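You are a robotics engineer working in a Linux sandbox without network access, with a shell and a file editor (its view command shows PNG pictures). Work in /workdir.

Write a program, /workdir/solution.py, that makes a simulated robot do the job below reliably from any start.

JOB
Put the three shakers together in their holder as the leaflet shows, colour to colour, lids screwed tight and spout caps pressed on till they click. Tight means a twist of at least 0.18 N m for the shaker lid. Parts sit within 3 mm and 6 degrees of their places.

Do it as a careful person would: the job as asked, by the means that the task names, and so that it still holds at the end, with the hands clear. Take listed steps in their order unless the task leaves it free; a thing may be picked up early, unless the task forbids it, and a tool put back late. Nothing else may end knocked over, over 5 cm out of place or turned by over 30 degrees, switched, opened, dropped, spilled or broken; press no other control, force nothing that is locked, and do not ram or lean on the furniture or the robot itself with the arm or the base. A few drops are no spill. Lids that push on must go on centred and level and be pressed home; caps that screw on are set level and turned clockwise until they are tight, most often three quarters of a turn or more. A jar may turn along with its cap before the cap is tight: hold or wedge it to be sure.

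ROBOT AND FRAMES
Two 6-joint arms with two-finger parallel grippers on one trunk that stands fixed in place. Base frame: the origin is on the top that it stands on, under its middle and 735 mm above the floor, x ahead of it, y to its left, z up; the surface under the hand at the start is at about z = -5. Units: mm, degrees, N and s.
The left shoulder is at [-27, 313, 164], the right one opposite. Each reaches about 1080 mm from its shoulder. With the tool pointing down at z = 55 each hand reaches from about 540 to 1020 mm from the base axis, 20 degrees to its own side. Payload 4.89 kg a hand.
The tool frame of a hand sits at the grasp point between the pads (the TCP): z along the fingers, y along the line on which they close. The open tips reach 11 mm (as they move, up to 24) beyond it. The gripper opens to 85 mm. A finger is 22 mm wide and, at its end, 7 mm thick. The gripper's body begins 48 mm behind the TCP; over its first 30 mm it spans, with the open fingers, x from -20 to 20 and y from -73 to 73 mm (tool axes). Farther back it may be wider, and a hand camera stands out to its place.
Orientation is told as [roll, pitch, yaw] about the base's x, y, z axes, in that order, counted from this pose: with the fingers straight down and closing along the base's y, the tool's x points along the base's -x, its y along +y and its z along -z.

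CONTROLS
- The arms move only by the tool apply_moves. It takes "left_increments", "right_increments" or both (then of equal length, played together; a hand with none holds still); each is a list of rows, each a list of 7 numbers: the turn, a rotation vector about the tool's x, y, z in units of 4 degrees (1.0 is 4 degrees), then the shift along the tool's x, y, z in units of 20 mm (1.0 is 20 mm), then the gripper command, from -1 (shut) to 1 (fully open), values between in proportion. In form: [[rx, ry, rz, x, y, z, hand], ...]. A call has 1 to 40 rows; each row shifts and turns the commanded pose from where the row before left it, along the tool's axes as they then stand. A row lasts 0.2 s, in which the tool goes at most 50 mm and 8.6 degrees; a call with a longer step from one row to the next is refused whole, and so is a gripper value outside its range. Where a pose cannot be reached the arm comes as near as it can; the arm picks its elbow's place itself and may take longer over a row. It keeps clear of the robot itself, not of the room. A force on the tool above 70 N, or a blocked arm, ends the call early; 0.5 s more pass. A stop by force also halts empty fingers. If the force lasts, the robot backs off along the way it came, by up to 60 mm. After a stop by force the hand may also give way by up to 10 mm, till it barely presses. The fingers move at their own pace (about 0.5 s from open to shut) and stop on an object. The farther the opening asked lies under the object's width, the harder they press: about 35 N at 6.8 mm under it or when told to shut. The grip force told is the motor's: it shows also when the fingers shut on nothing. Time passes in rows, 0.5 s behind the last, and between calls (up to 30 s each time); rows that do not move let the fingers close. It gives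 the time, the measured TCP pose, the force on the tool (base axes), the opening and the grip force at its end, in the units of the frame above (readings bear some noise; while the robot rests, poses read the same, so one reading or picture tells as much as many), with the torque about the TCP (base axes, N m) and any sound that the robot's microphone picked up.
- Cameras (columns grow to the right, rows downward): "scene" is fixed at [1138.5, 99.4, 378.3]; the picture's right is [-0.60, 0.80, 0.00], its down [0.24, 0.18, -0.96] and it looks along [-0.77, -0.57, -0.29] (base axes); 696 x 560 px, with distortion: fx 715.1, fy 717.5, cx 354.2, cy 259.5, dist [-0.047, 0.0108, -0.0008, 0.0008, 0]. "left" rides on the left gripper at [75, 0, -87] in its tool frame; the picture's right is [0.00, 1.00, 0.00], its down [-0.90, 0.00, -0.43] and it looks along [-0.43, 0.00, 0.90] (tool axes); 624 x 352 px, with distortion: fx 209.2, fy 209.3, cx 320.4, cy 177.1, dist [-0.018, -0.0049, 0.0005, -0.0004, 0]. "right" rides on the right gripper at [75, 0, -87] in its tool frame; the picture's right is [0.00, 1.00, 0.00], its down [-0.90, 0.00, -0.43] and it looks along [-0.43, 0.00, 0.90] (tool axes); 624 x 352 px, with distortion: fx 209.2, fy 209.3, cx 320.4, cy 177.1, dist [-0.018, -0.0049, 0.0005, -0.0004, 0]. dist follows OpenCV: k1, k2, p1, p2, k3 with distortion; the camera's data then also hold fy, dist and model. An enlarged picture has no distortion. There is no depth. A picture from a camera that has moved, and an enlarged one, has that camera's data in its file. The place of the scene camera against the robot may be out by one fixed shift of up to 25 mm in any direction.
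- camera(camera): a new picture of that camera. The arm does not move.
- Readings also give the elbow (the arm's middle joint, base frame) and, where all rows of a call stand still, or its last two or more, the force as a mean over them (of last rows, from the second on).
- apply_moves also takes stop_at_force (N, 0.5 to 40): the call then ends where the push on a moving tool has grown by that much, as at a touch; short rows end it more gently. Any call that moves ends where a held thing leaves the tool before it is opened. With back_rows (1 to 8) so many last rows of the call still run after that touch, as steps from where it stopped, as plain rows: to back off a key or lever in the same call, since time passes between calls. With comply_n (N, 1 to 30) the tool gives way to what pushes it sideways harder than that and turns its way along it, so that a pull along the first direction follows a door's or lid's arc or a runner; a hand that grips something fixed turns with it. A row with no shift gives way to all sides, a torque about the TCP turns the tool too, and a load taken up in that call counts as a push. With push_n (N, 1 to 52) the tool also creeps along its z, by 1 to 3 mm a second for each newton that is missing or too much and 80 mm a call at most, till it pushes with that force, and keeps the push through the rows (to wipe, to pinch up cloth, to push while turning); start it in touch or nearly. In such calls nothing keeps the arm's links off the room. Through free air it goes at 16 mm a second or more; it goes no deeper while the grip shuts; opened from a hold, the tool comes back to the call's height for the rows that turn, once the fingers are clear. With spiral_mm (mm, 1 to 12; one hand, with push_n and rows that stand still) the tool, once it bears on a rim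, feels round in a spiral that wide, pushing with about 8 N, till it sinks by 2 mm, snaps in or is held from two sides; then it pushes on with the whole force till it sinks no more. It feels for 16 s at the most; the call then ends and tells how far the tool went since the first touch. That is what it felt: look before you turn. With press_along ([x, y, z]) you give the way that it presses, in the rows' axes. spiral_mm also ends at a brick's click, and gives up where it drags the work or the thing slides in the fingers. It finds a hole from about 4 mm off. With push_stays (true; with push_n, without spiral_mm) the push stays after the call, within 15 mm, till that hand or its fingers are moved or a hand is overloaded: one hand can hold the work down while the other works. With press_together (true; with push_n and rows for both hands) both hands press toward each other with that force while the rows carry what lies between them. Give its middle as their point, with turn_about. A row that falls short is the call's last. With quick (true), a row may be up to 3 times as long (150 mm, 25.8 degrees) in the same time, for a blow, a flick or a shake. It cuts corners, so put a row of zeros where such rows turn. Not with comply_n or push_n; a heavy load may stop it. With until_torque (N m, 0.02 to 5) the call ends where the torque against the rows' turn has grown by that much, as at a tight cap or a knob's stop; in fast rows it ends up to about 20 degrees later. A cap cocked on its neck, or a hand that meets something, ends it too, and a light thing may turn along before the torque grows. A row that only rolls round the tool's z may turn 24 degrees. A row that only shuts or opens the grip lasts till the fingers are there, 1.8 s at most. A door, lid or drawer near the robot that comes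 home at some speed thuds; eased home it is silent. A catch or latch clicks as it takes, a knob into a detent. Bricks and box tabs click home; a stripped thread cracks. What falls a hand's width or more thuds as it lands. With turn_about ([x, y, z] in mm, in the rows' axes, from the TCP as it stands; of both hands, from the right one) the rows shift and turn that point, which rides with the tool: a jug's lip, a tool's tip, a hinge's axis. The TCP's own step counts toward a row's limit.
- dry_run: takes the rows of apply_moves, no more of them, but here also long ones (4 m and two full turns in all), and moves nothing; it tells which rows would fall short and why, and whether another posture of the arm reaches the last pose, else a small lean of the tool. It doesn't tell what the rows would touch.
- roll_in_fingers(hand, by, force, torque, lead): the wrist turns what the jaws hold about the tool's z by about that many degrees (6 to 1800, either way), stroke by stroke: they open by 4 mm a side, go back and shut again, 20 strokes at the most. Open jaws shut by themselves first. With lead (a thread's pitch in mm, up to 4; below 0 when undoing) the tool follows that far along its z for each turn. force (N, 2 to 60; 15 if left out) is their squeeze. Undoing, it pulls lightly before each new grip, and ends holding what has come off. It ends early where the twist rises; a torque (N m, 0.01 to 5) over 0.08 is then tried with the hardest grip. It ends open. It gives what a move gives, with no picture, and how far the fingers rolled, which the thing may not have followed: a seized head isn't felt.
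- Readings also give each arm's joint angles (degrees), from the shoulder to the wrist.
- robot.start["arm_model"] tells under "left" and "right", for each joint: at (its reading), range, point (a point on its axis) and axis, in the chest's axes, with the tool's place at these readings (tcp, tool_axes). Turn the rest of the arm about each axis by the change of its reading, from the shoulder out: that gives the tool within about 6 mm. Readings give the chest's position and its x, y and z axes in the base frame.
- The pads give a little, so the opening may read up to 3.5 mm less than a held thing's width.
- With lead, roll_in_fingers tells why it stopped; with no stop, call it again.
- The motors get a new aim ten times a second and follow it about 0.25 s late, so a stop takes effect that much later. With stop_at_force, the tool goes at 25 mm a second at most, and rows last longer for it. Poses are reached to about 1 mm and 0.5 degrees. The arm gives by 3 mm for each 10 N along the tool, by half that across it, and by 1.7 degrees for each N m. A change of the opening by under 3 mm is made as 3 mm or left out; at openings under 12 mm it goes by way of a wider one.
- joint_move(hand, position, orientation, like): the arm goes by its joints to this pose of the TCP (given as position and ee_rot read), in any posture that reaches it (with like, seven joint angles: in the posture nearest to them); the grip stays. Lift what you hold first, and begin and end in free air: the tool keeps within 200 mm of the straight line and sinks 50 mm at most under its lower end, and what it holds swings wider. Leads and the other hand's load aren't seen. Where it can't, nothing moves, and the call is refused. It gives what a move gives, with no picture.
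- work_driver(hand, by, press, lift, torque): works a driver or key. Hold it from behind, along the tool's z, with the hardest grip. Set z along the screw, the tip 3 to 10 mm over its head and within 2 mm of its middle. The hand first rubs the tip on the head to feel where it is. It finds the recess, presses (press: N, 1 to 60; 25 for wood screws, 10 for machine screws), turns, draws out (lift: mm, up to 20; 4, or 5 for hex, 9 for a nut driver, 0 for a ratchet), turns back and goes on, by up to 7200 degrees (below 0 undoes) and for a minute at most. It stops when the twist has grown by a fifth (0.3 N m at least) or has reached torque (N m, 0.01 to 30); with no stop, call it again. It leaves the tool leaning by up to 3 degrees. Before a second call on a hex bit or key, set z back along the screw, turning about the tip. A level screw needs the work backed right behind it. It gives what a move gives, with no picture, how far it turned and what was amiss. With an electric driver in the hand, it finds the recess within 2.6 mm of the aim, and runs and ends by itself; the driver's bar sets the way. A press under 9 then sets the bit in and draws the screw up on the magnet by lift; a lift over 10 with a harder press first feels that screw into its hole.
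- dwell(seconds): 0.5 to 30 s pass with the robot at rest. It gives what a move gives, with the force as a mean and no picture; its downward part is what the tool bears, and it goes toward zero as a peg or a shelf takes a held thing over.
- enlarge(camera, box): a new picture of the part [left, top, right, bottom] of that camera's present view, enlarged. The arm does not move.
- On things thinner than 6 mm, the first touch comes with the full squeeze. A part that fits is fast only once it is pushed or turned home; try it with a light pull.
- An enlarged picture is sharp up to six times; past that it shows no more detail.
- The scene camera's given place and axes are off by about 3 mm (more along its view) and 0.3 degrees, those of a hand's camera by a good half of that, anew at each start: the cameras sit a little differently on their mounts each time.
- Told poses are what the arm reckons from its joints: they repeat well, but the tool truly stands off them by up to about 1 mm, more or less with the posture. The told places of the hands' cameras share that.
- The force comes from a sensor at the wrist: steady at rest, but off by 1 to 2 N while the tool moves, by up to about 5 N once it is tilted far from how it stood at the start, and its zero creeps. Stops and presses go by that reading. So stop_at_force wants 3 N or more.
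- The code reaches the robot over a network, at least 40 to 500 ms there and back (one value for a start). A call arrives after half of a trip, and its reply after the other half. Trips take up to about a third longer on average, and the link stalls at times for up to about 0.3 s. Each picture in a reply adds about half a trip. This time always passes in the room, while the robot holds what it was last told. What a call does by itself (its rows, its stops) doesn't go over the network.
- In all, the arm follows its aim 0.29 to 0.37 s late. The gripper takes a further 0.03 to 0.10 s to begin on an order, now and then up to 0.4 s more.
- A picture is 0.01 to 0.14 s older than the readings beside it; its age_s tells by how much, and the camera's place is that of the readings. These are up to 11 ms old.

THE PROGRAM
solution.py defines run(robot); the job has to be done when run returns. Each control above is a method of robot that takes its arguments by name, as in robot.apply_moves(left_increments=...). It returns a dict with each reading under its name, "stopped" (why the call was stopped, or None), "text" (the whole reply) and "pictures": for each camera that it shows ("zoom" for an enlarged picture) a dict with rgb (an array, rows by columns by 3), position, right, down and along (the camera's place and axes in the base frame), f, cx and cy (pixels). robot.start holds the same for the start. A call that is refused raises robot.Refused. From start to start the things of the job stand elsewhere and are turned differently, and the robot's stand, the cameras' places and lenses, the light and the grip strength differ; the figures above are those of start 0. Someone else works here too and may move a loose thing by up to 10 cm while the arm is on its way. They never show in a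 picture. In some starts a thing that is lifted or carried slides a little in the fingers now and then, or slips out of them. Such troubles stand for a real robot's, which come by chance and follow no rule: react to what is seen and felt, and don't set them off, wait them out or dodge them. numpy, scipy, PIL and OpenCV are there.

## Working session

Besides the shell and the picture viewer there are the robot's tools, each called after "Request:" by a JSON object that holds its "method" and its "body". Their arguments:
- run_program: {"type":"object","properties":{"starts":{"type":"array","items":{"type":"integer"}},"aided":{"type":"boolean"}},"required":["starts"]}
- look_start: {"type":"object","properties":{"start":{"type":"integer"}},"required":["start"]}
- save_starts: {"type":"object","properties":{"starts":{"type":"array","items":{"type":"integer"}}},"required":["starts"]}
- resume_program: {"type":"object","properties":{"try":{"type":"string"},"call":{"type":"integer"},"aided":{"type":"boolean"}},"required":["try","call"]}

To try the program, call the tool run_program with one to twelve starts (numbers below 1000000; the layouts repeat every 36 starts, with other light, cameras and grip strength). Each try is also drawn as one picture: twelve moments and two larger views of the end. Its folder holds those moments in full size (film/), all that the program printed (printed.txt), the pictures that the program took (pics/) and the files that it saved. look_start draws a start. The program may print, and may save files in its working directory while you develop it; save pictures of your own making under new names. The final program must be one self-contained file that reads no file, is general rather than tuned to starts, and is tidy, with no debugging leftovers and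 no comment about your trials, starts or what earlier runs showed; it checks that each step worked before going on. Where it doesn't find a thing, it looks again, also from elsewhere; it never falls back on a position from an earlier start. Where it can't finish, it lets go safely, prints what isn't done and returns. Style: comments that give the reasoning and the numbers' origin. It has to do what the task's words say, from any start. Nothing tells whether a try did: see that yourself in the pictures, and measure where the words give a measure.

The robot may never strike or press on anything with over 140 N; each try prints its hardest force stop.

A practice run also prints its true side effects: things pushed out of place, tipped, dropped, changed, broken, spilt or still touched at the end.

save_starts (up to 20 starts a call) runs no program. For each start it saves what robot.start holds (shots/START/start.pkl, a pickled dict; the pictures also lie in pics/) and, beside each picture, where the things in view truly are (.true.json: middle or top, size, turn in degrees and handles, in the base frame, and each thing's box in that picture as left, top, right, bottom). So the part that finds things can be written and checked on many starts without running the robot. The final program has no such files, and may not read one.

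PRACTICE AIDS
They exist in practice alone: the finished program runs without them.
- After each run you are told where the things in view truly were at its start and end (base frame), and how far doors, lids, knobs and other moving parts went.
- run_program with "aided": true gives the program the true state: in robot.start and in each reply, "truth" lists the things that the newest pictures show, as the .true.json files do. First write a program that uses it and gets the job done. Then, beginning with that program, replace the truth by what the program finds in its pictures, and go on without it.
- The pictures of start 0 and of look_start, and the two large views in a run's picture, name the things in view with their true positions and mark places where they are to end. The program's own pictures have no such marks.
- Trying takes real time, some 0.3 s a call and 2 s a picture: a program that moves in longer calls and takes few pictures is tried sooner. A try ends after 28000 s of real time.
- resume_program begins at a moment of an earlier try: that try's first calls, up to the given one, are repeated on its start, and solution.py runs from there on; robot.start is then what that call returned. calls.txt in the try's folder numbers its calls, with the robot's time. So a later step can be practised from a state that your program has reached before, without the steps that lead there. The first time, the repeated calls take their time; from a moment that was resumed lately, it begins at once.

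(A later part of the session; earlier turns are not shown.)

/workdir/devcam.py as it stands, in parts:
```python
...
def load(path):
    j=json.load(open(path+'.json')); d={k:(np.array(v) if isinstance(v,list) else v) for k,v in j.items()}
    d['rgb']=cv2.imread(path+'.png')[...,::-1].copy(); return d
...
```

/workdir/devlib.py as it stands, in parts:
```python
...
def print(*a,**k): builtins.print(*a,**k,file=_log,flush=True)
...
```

View /workdir/view/a.png

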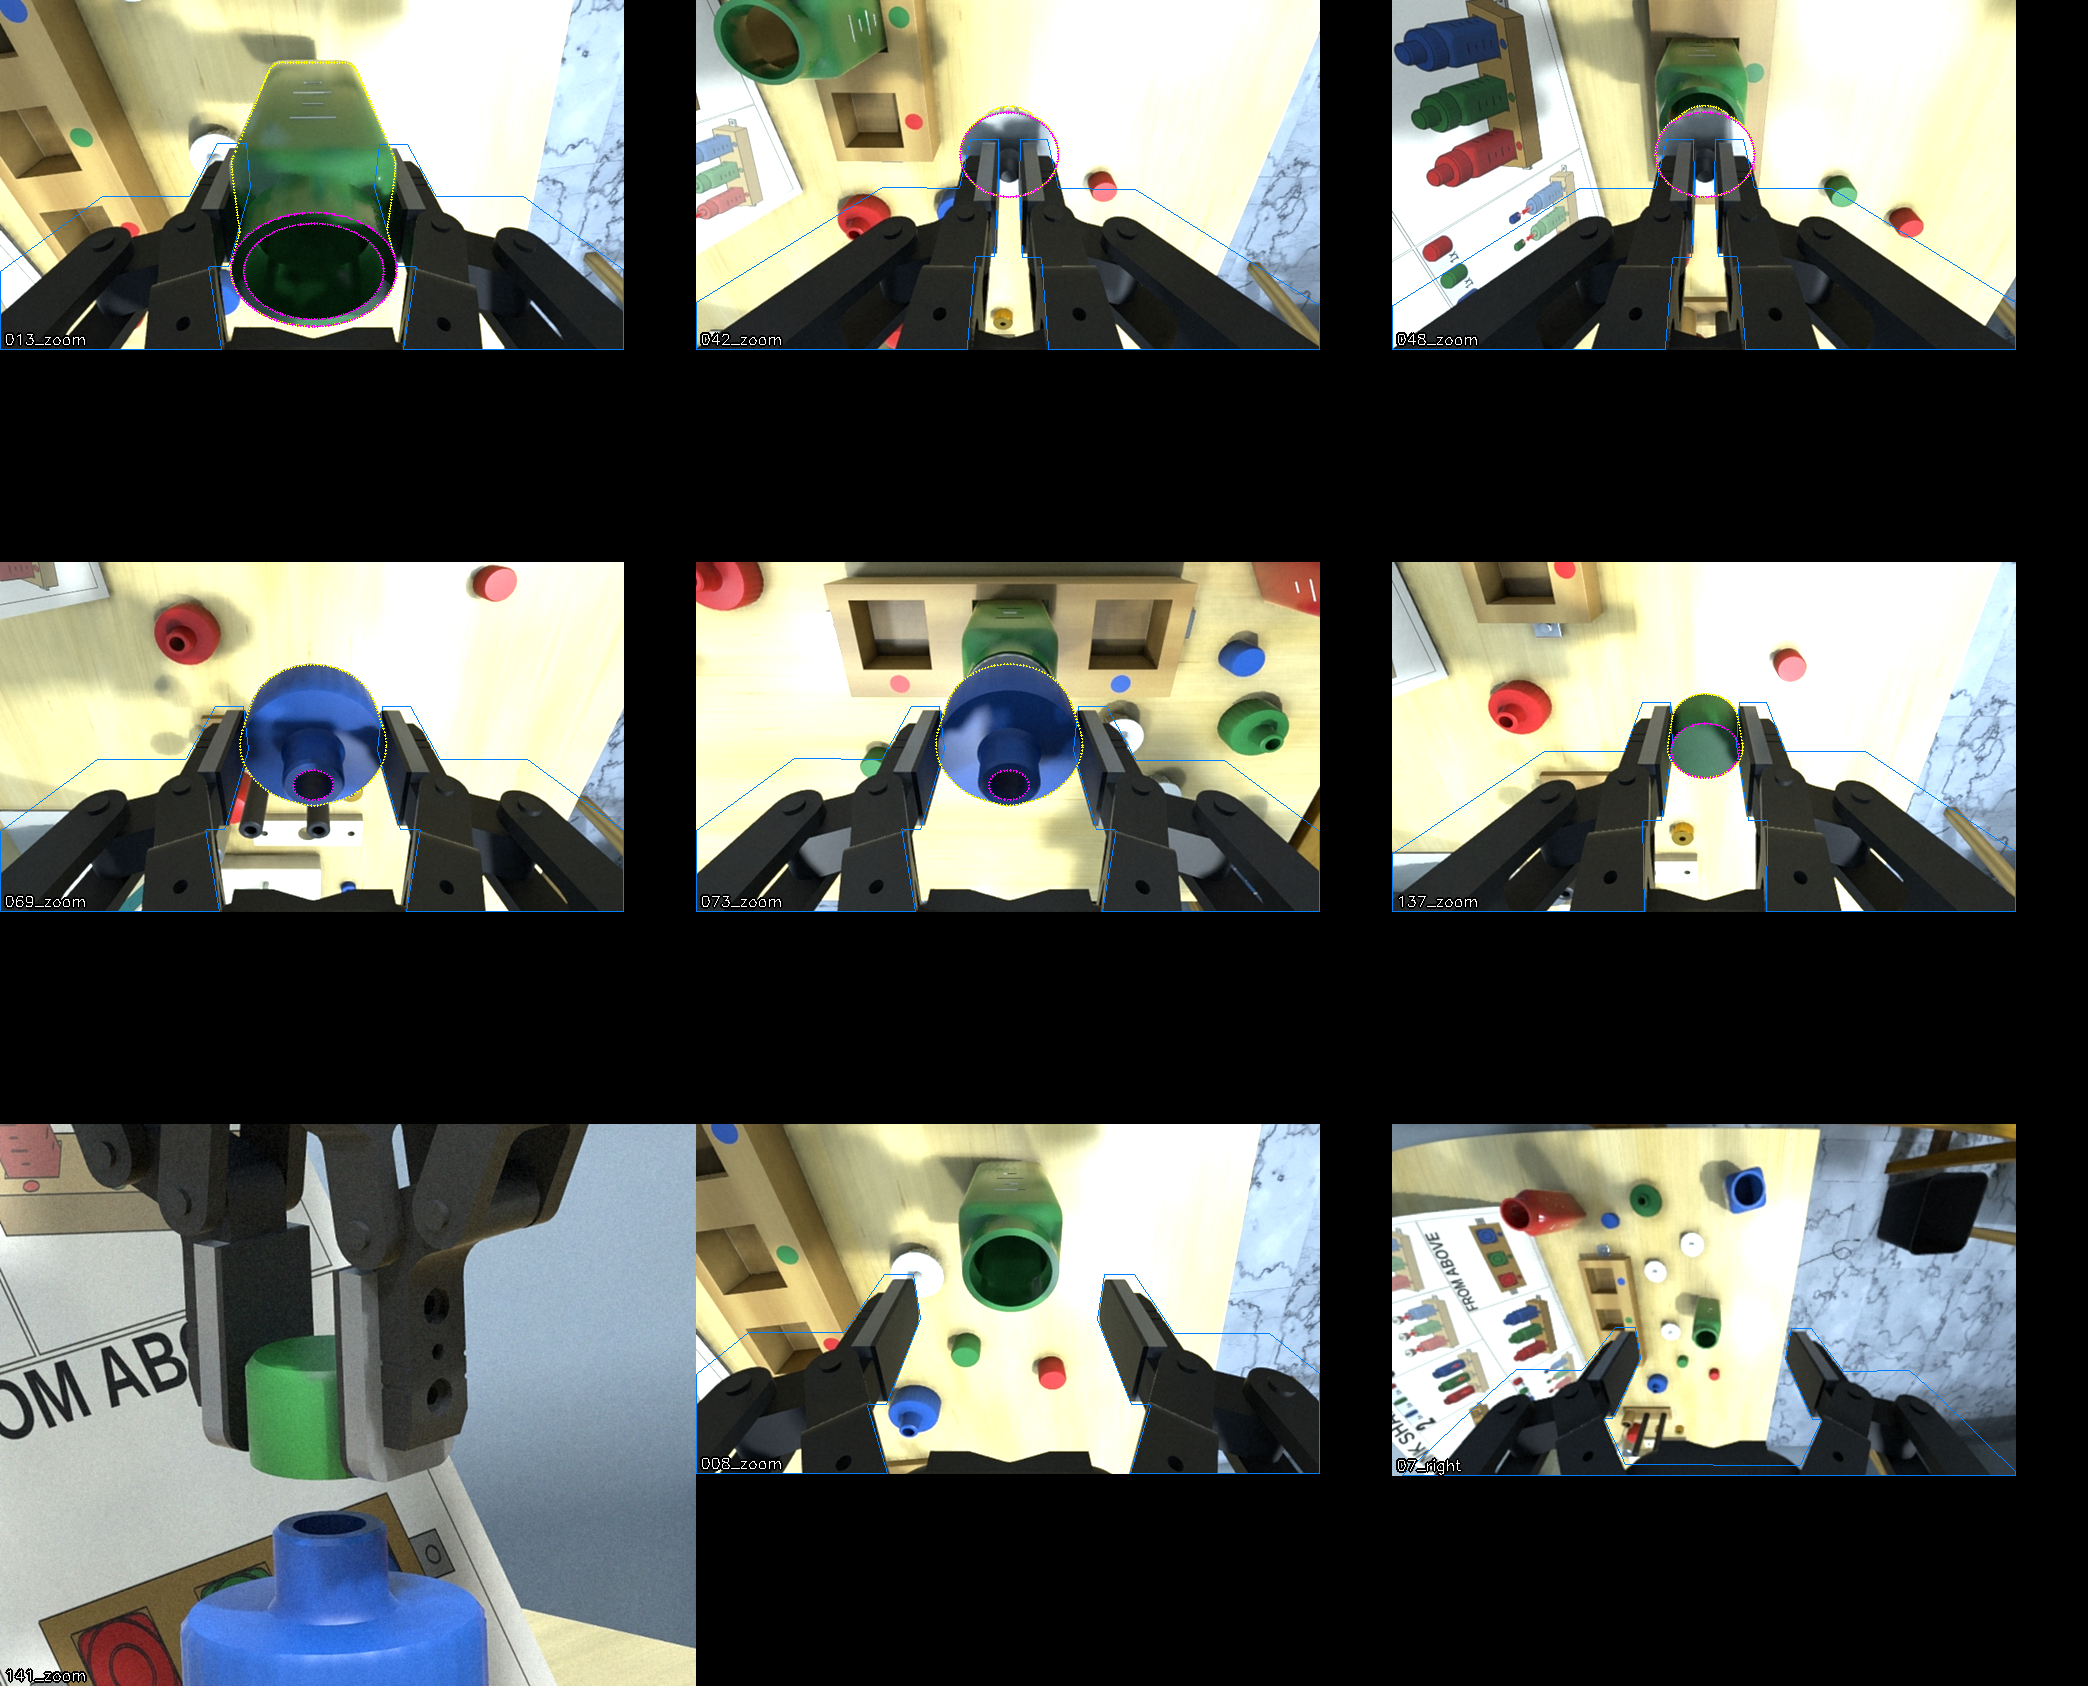

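```bash
cd /workdir && python3 - <<'E'
import pickle,numpy as np
for s in (0,5,17,30):
    d=pickle.load(open(f'shots/{s}/start.pkl','rb')); m=d['arm_model']['right']
    print(s,[k for k in m] if s==0 else '', [ (np.round(j['point']).tolist(),j['range']) for j in (m['joints'] if 'joints' in m else [])][:7 if s==0 else 1], d['chest position'],d['left_position'],d['left_ee_rot'],d['right_position'],d['right_ee_rot'])
print([k for k in d])
E
grep -h -o "heard.*" runs/01[1-3]_start0/log.txt | sort | uniq -c | head -5; grep -h -o "\] [0-9.]* [0-9.]* [a-zA-Z].*" runs/01[0-3]_start0/log.txt | cut -c10-230 | sed 's/[0-9.]\+/N/g' | sort | uniq -c | sort -rn | head
```

```text
0 ['at', 'range', 'point', 'axis', 'slides', 'tcp', 'tool_axes'] [] [-0.0, -0.1, 164.0] [466.4, -86.6, 315.2] [-0.1, 0.0, 0.1] [502.5, -553.4, 255.6] [0.0, -0.1, 0.0]
5  [] [-0.1, -0.0, 164.1] [472.7, -42.2, 301.6] [0.0, -0.1, 0.1] [437.5, -560.1, 303.5] [0.0, -0.1, 0.1]
17  [] [0.1, -0.1, 164.0] [382.4, -65.4, 310.6] [0.0, 0.0, 0.0] [494.8, -615.1, 350.7] [-0.1, -0.2, 0.0]
30  [] [-0.0, 0.0, 164.1] [473.2, -47.8, 272.9] [0.0, -0.1, -0.2] [425.2, -528.6, 261.3] [-0.1, 0.0, 0.1]
['stopped', 'text', 'time', 'left_position', 'left_ee_rot', 'left_ft_force', 'left_ft_torque', 'left_finger_gap', 'left_gripper_force', 'left_joint angles', 'left_elbow', 'right_position', 'right_ee_rot', 'right_ft_force', 'right_ft_torque', 'right_finger_gap', 'right_gripper_force', 'right_joint angles', 'right_elbow', 'chest position', 'chest axes', 'pictures', 'arm_model']
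      1 heard: snap']
```

```bash
cd /workdir && python3 - <<'E'
import pickle,numpy as np
for s in (0,17):
    d=pickle.load(open(f'shots/{s}/start.pkl','rb')); m=d['arm_model']['right']
    print(np.round(m['point']).tolist(),m['range'],m['at'])
E
grep -h "heard" runs/01[1-3]_start0/log.txt | cut -c1-600; grep -h -E "stop|torque" runs/010_start0/log.txt runs/013_start0/log.txt | cut -c90-420 | head -5; grep -h -E "push|sank|felt|spiral" runs/012_start0/log.txt | cut -c90-520 | head -4
```

```text
[[60.0, -420.0, 0.0], [137.0, -305.0, 0.0], [137.0, -305.0, 0.0], [31.0, -392.0, 423.0], [348.0, -604.0, 334.0], [419.0, -498.0, 334.0], [502.0, -554.0, 234.0]] [[-170.0, 170.0], [-95.0, 112.0], [0.0, 0.0], [2.0, 164.0], [-66.0, 273.0], [-170.0, 170.0], [-175.0, 175.0]] [-33.7, -5.36, 0.0, 108.58, 103.28, 89.97, -33.69]
[[60.0, -420.0, 0.0], [150.0, -315.0, 0.0], [150.0, -315.0, 0.0], [38.0, -392.0, 424.0], [335.0, -646.0, 429.0], [418.0, -550.0, 429.0], [494.0, -615.0, 329.0]] [[-170.0, 170.0], [-95.0, 112.0], [0.0, 0.0], [2.0, 164.0], [-66.0, 273.0], [-170.0, 170.0], [-175.0, 175.0]] [-40.57, -4.79, 0.0, 94.05, 89.42, 89.95, -40.53]
push30 t 168.5 [516.4, -499.4, 150.8] [0.0, -0.2, 0.1] F [-2.6, 1.5, 31.2] T [0.06, 0.16, 0.08] gap 27.6 35.0  ['heard: snap']
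] gap 52.0 34.5 stopped in row 2 (right hand): the force on the tool changed by as much as was asked; the commanded pose now lies on the row's line, as far along as the tool got ["stopped in row 2 (right hand): the force on the tool changed by as much as was asked; the commanded pose now lies on the row's line, as far along as th
, 0.02] gap 8.8 34.5 stopped in row 1 (right hand): the force on the tool changed by as much as was asked; the commanded pose now lies on the row's line, as far along as the tool got ["stopped in row 1 (right hand): the force on the tool changed by as much as was asked; the commanded pose now lies on the row's line, as far along 
0.03] gap 54.1 35.3 stopped in row 2 (right hand): the force on the tool changed by as much as was asked; the commanded pose now lies on the row's line, as far along as the tool got ["stopped in row 2 (right hand): the force on the tool changed by as much as was asked; the commanded pose now lies on the row's line, as far along a
 126.6 -0.7 53.6 None [] | ut 99.3 0.02 126.6 -0.5 53.6  the torque grew by the amount asked; th [] | rest 99.4 0.03 126.6 -0.3 53.6 None [] | ut 99.0 0.03 126.6 -0.1 53.6  the torque grew by the amount asked; th [] | rest 99.1 0.03 126.6 -0.3 53.6 None [] | 
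 [0.0, 0.0, -0.9] T [-0.02, 0.01, 0.02] gap 52.0 35.0  []
3] gap 52.0 35.1 stopped in row 3 (right hand): it sank and bears again, or is held from two sides; the commanded pose is now t ['the right tool went since the first touch: [-1.0, -0.9, -27.2]']
F [0.0, 0.6, -0.5] T [-0.1, 0.02, 0.0] gap 52.0 34.9  []
```

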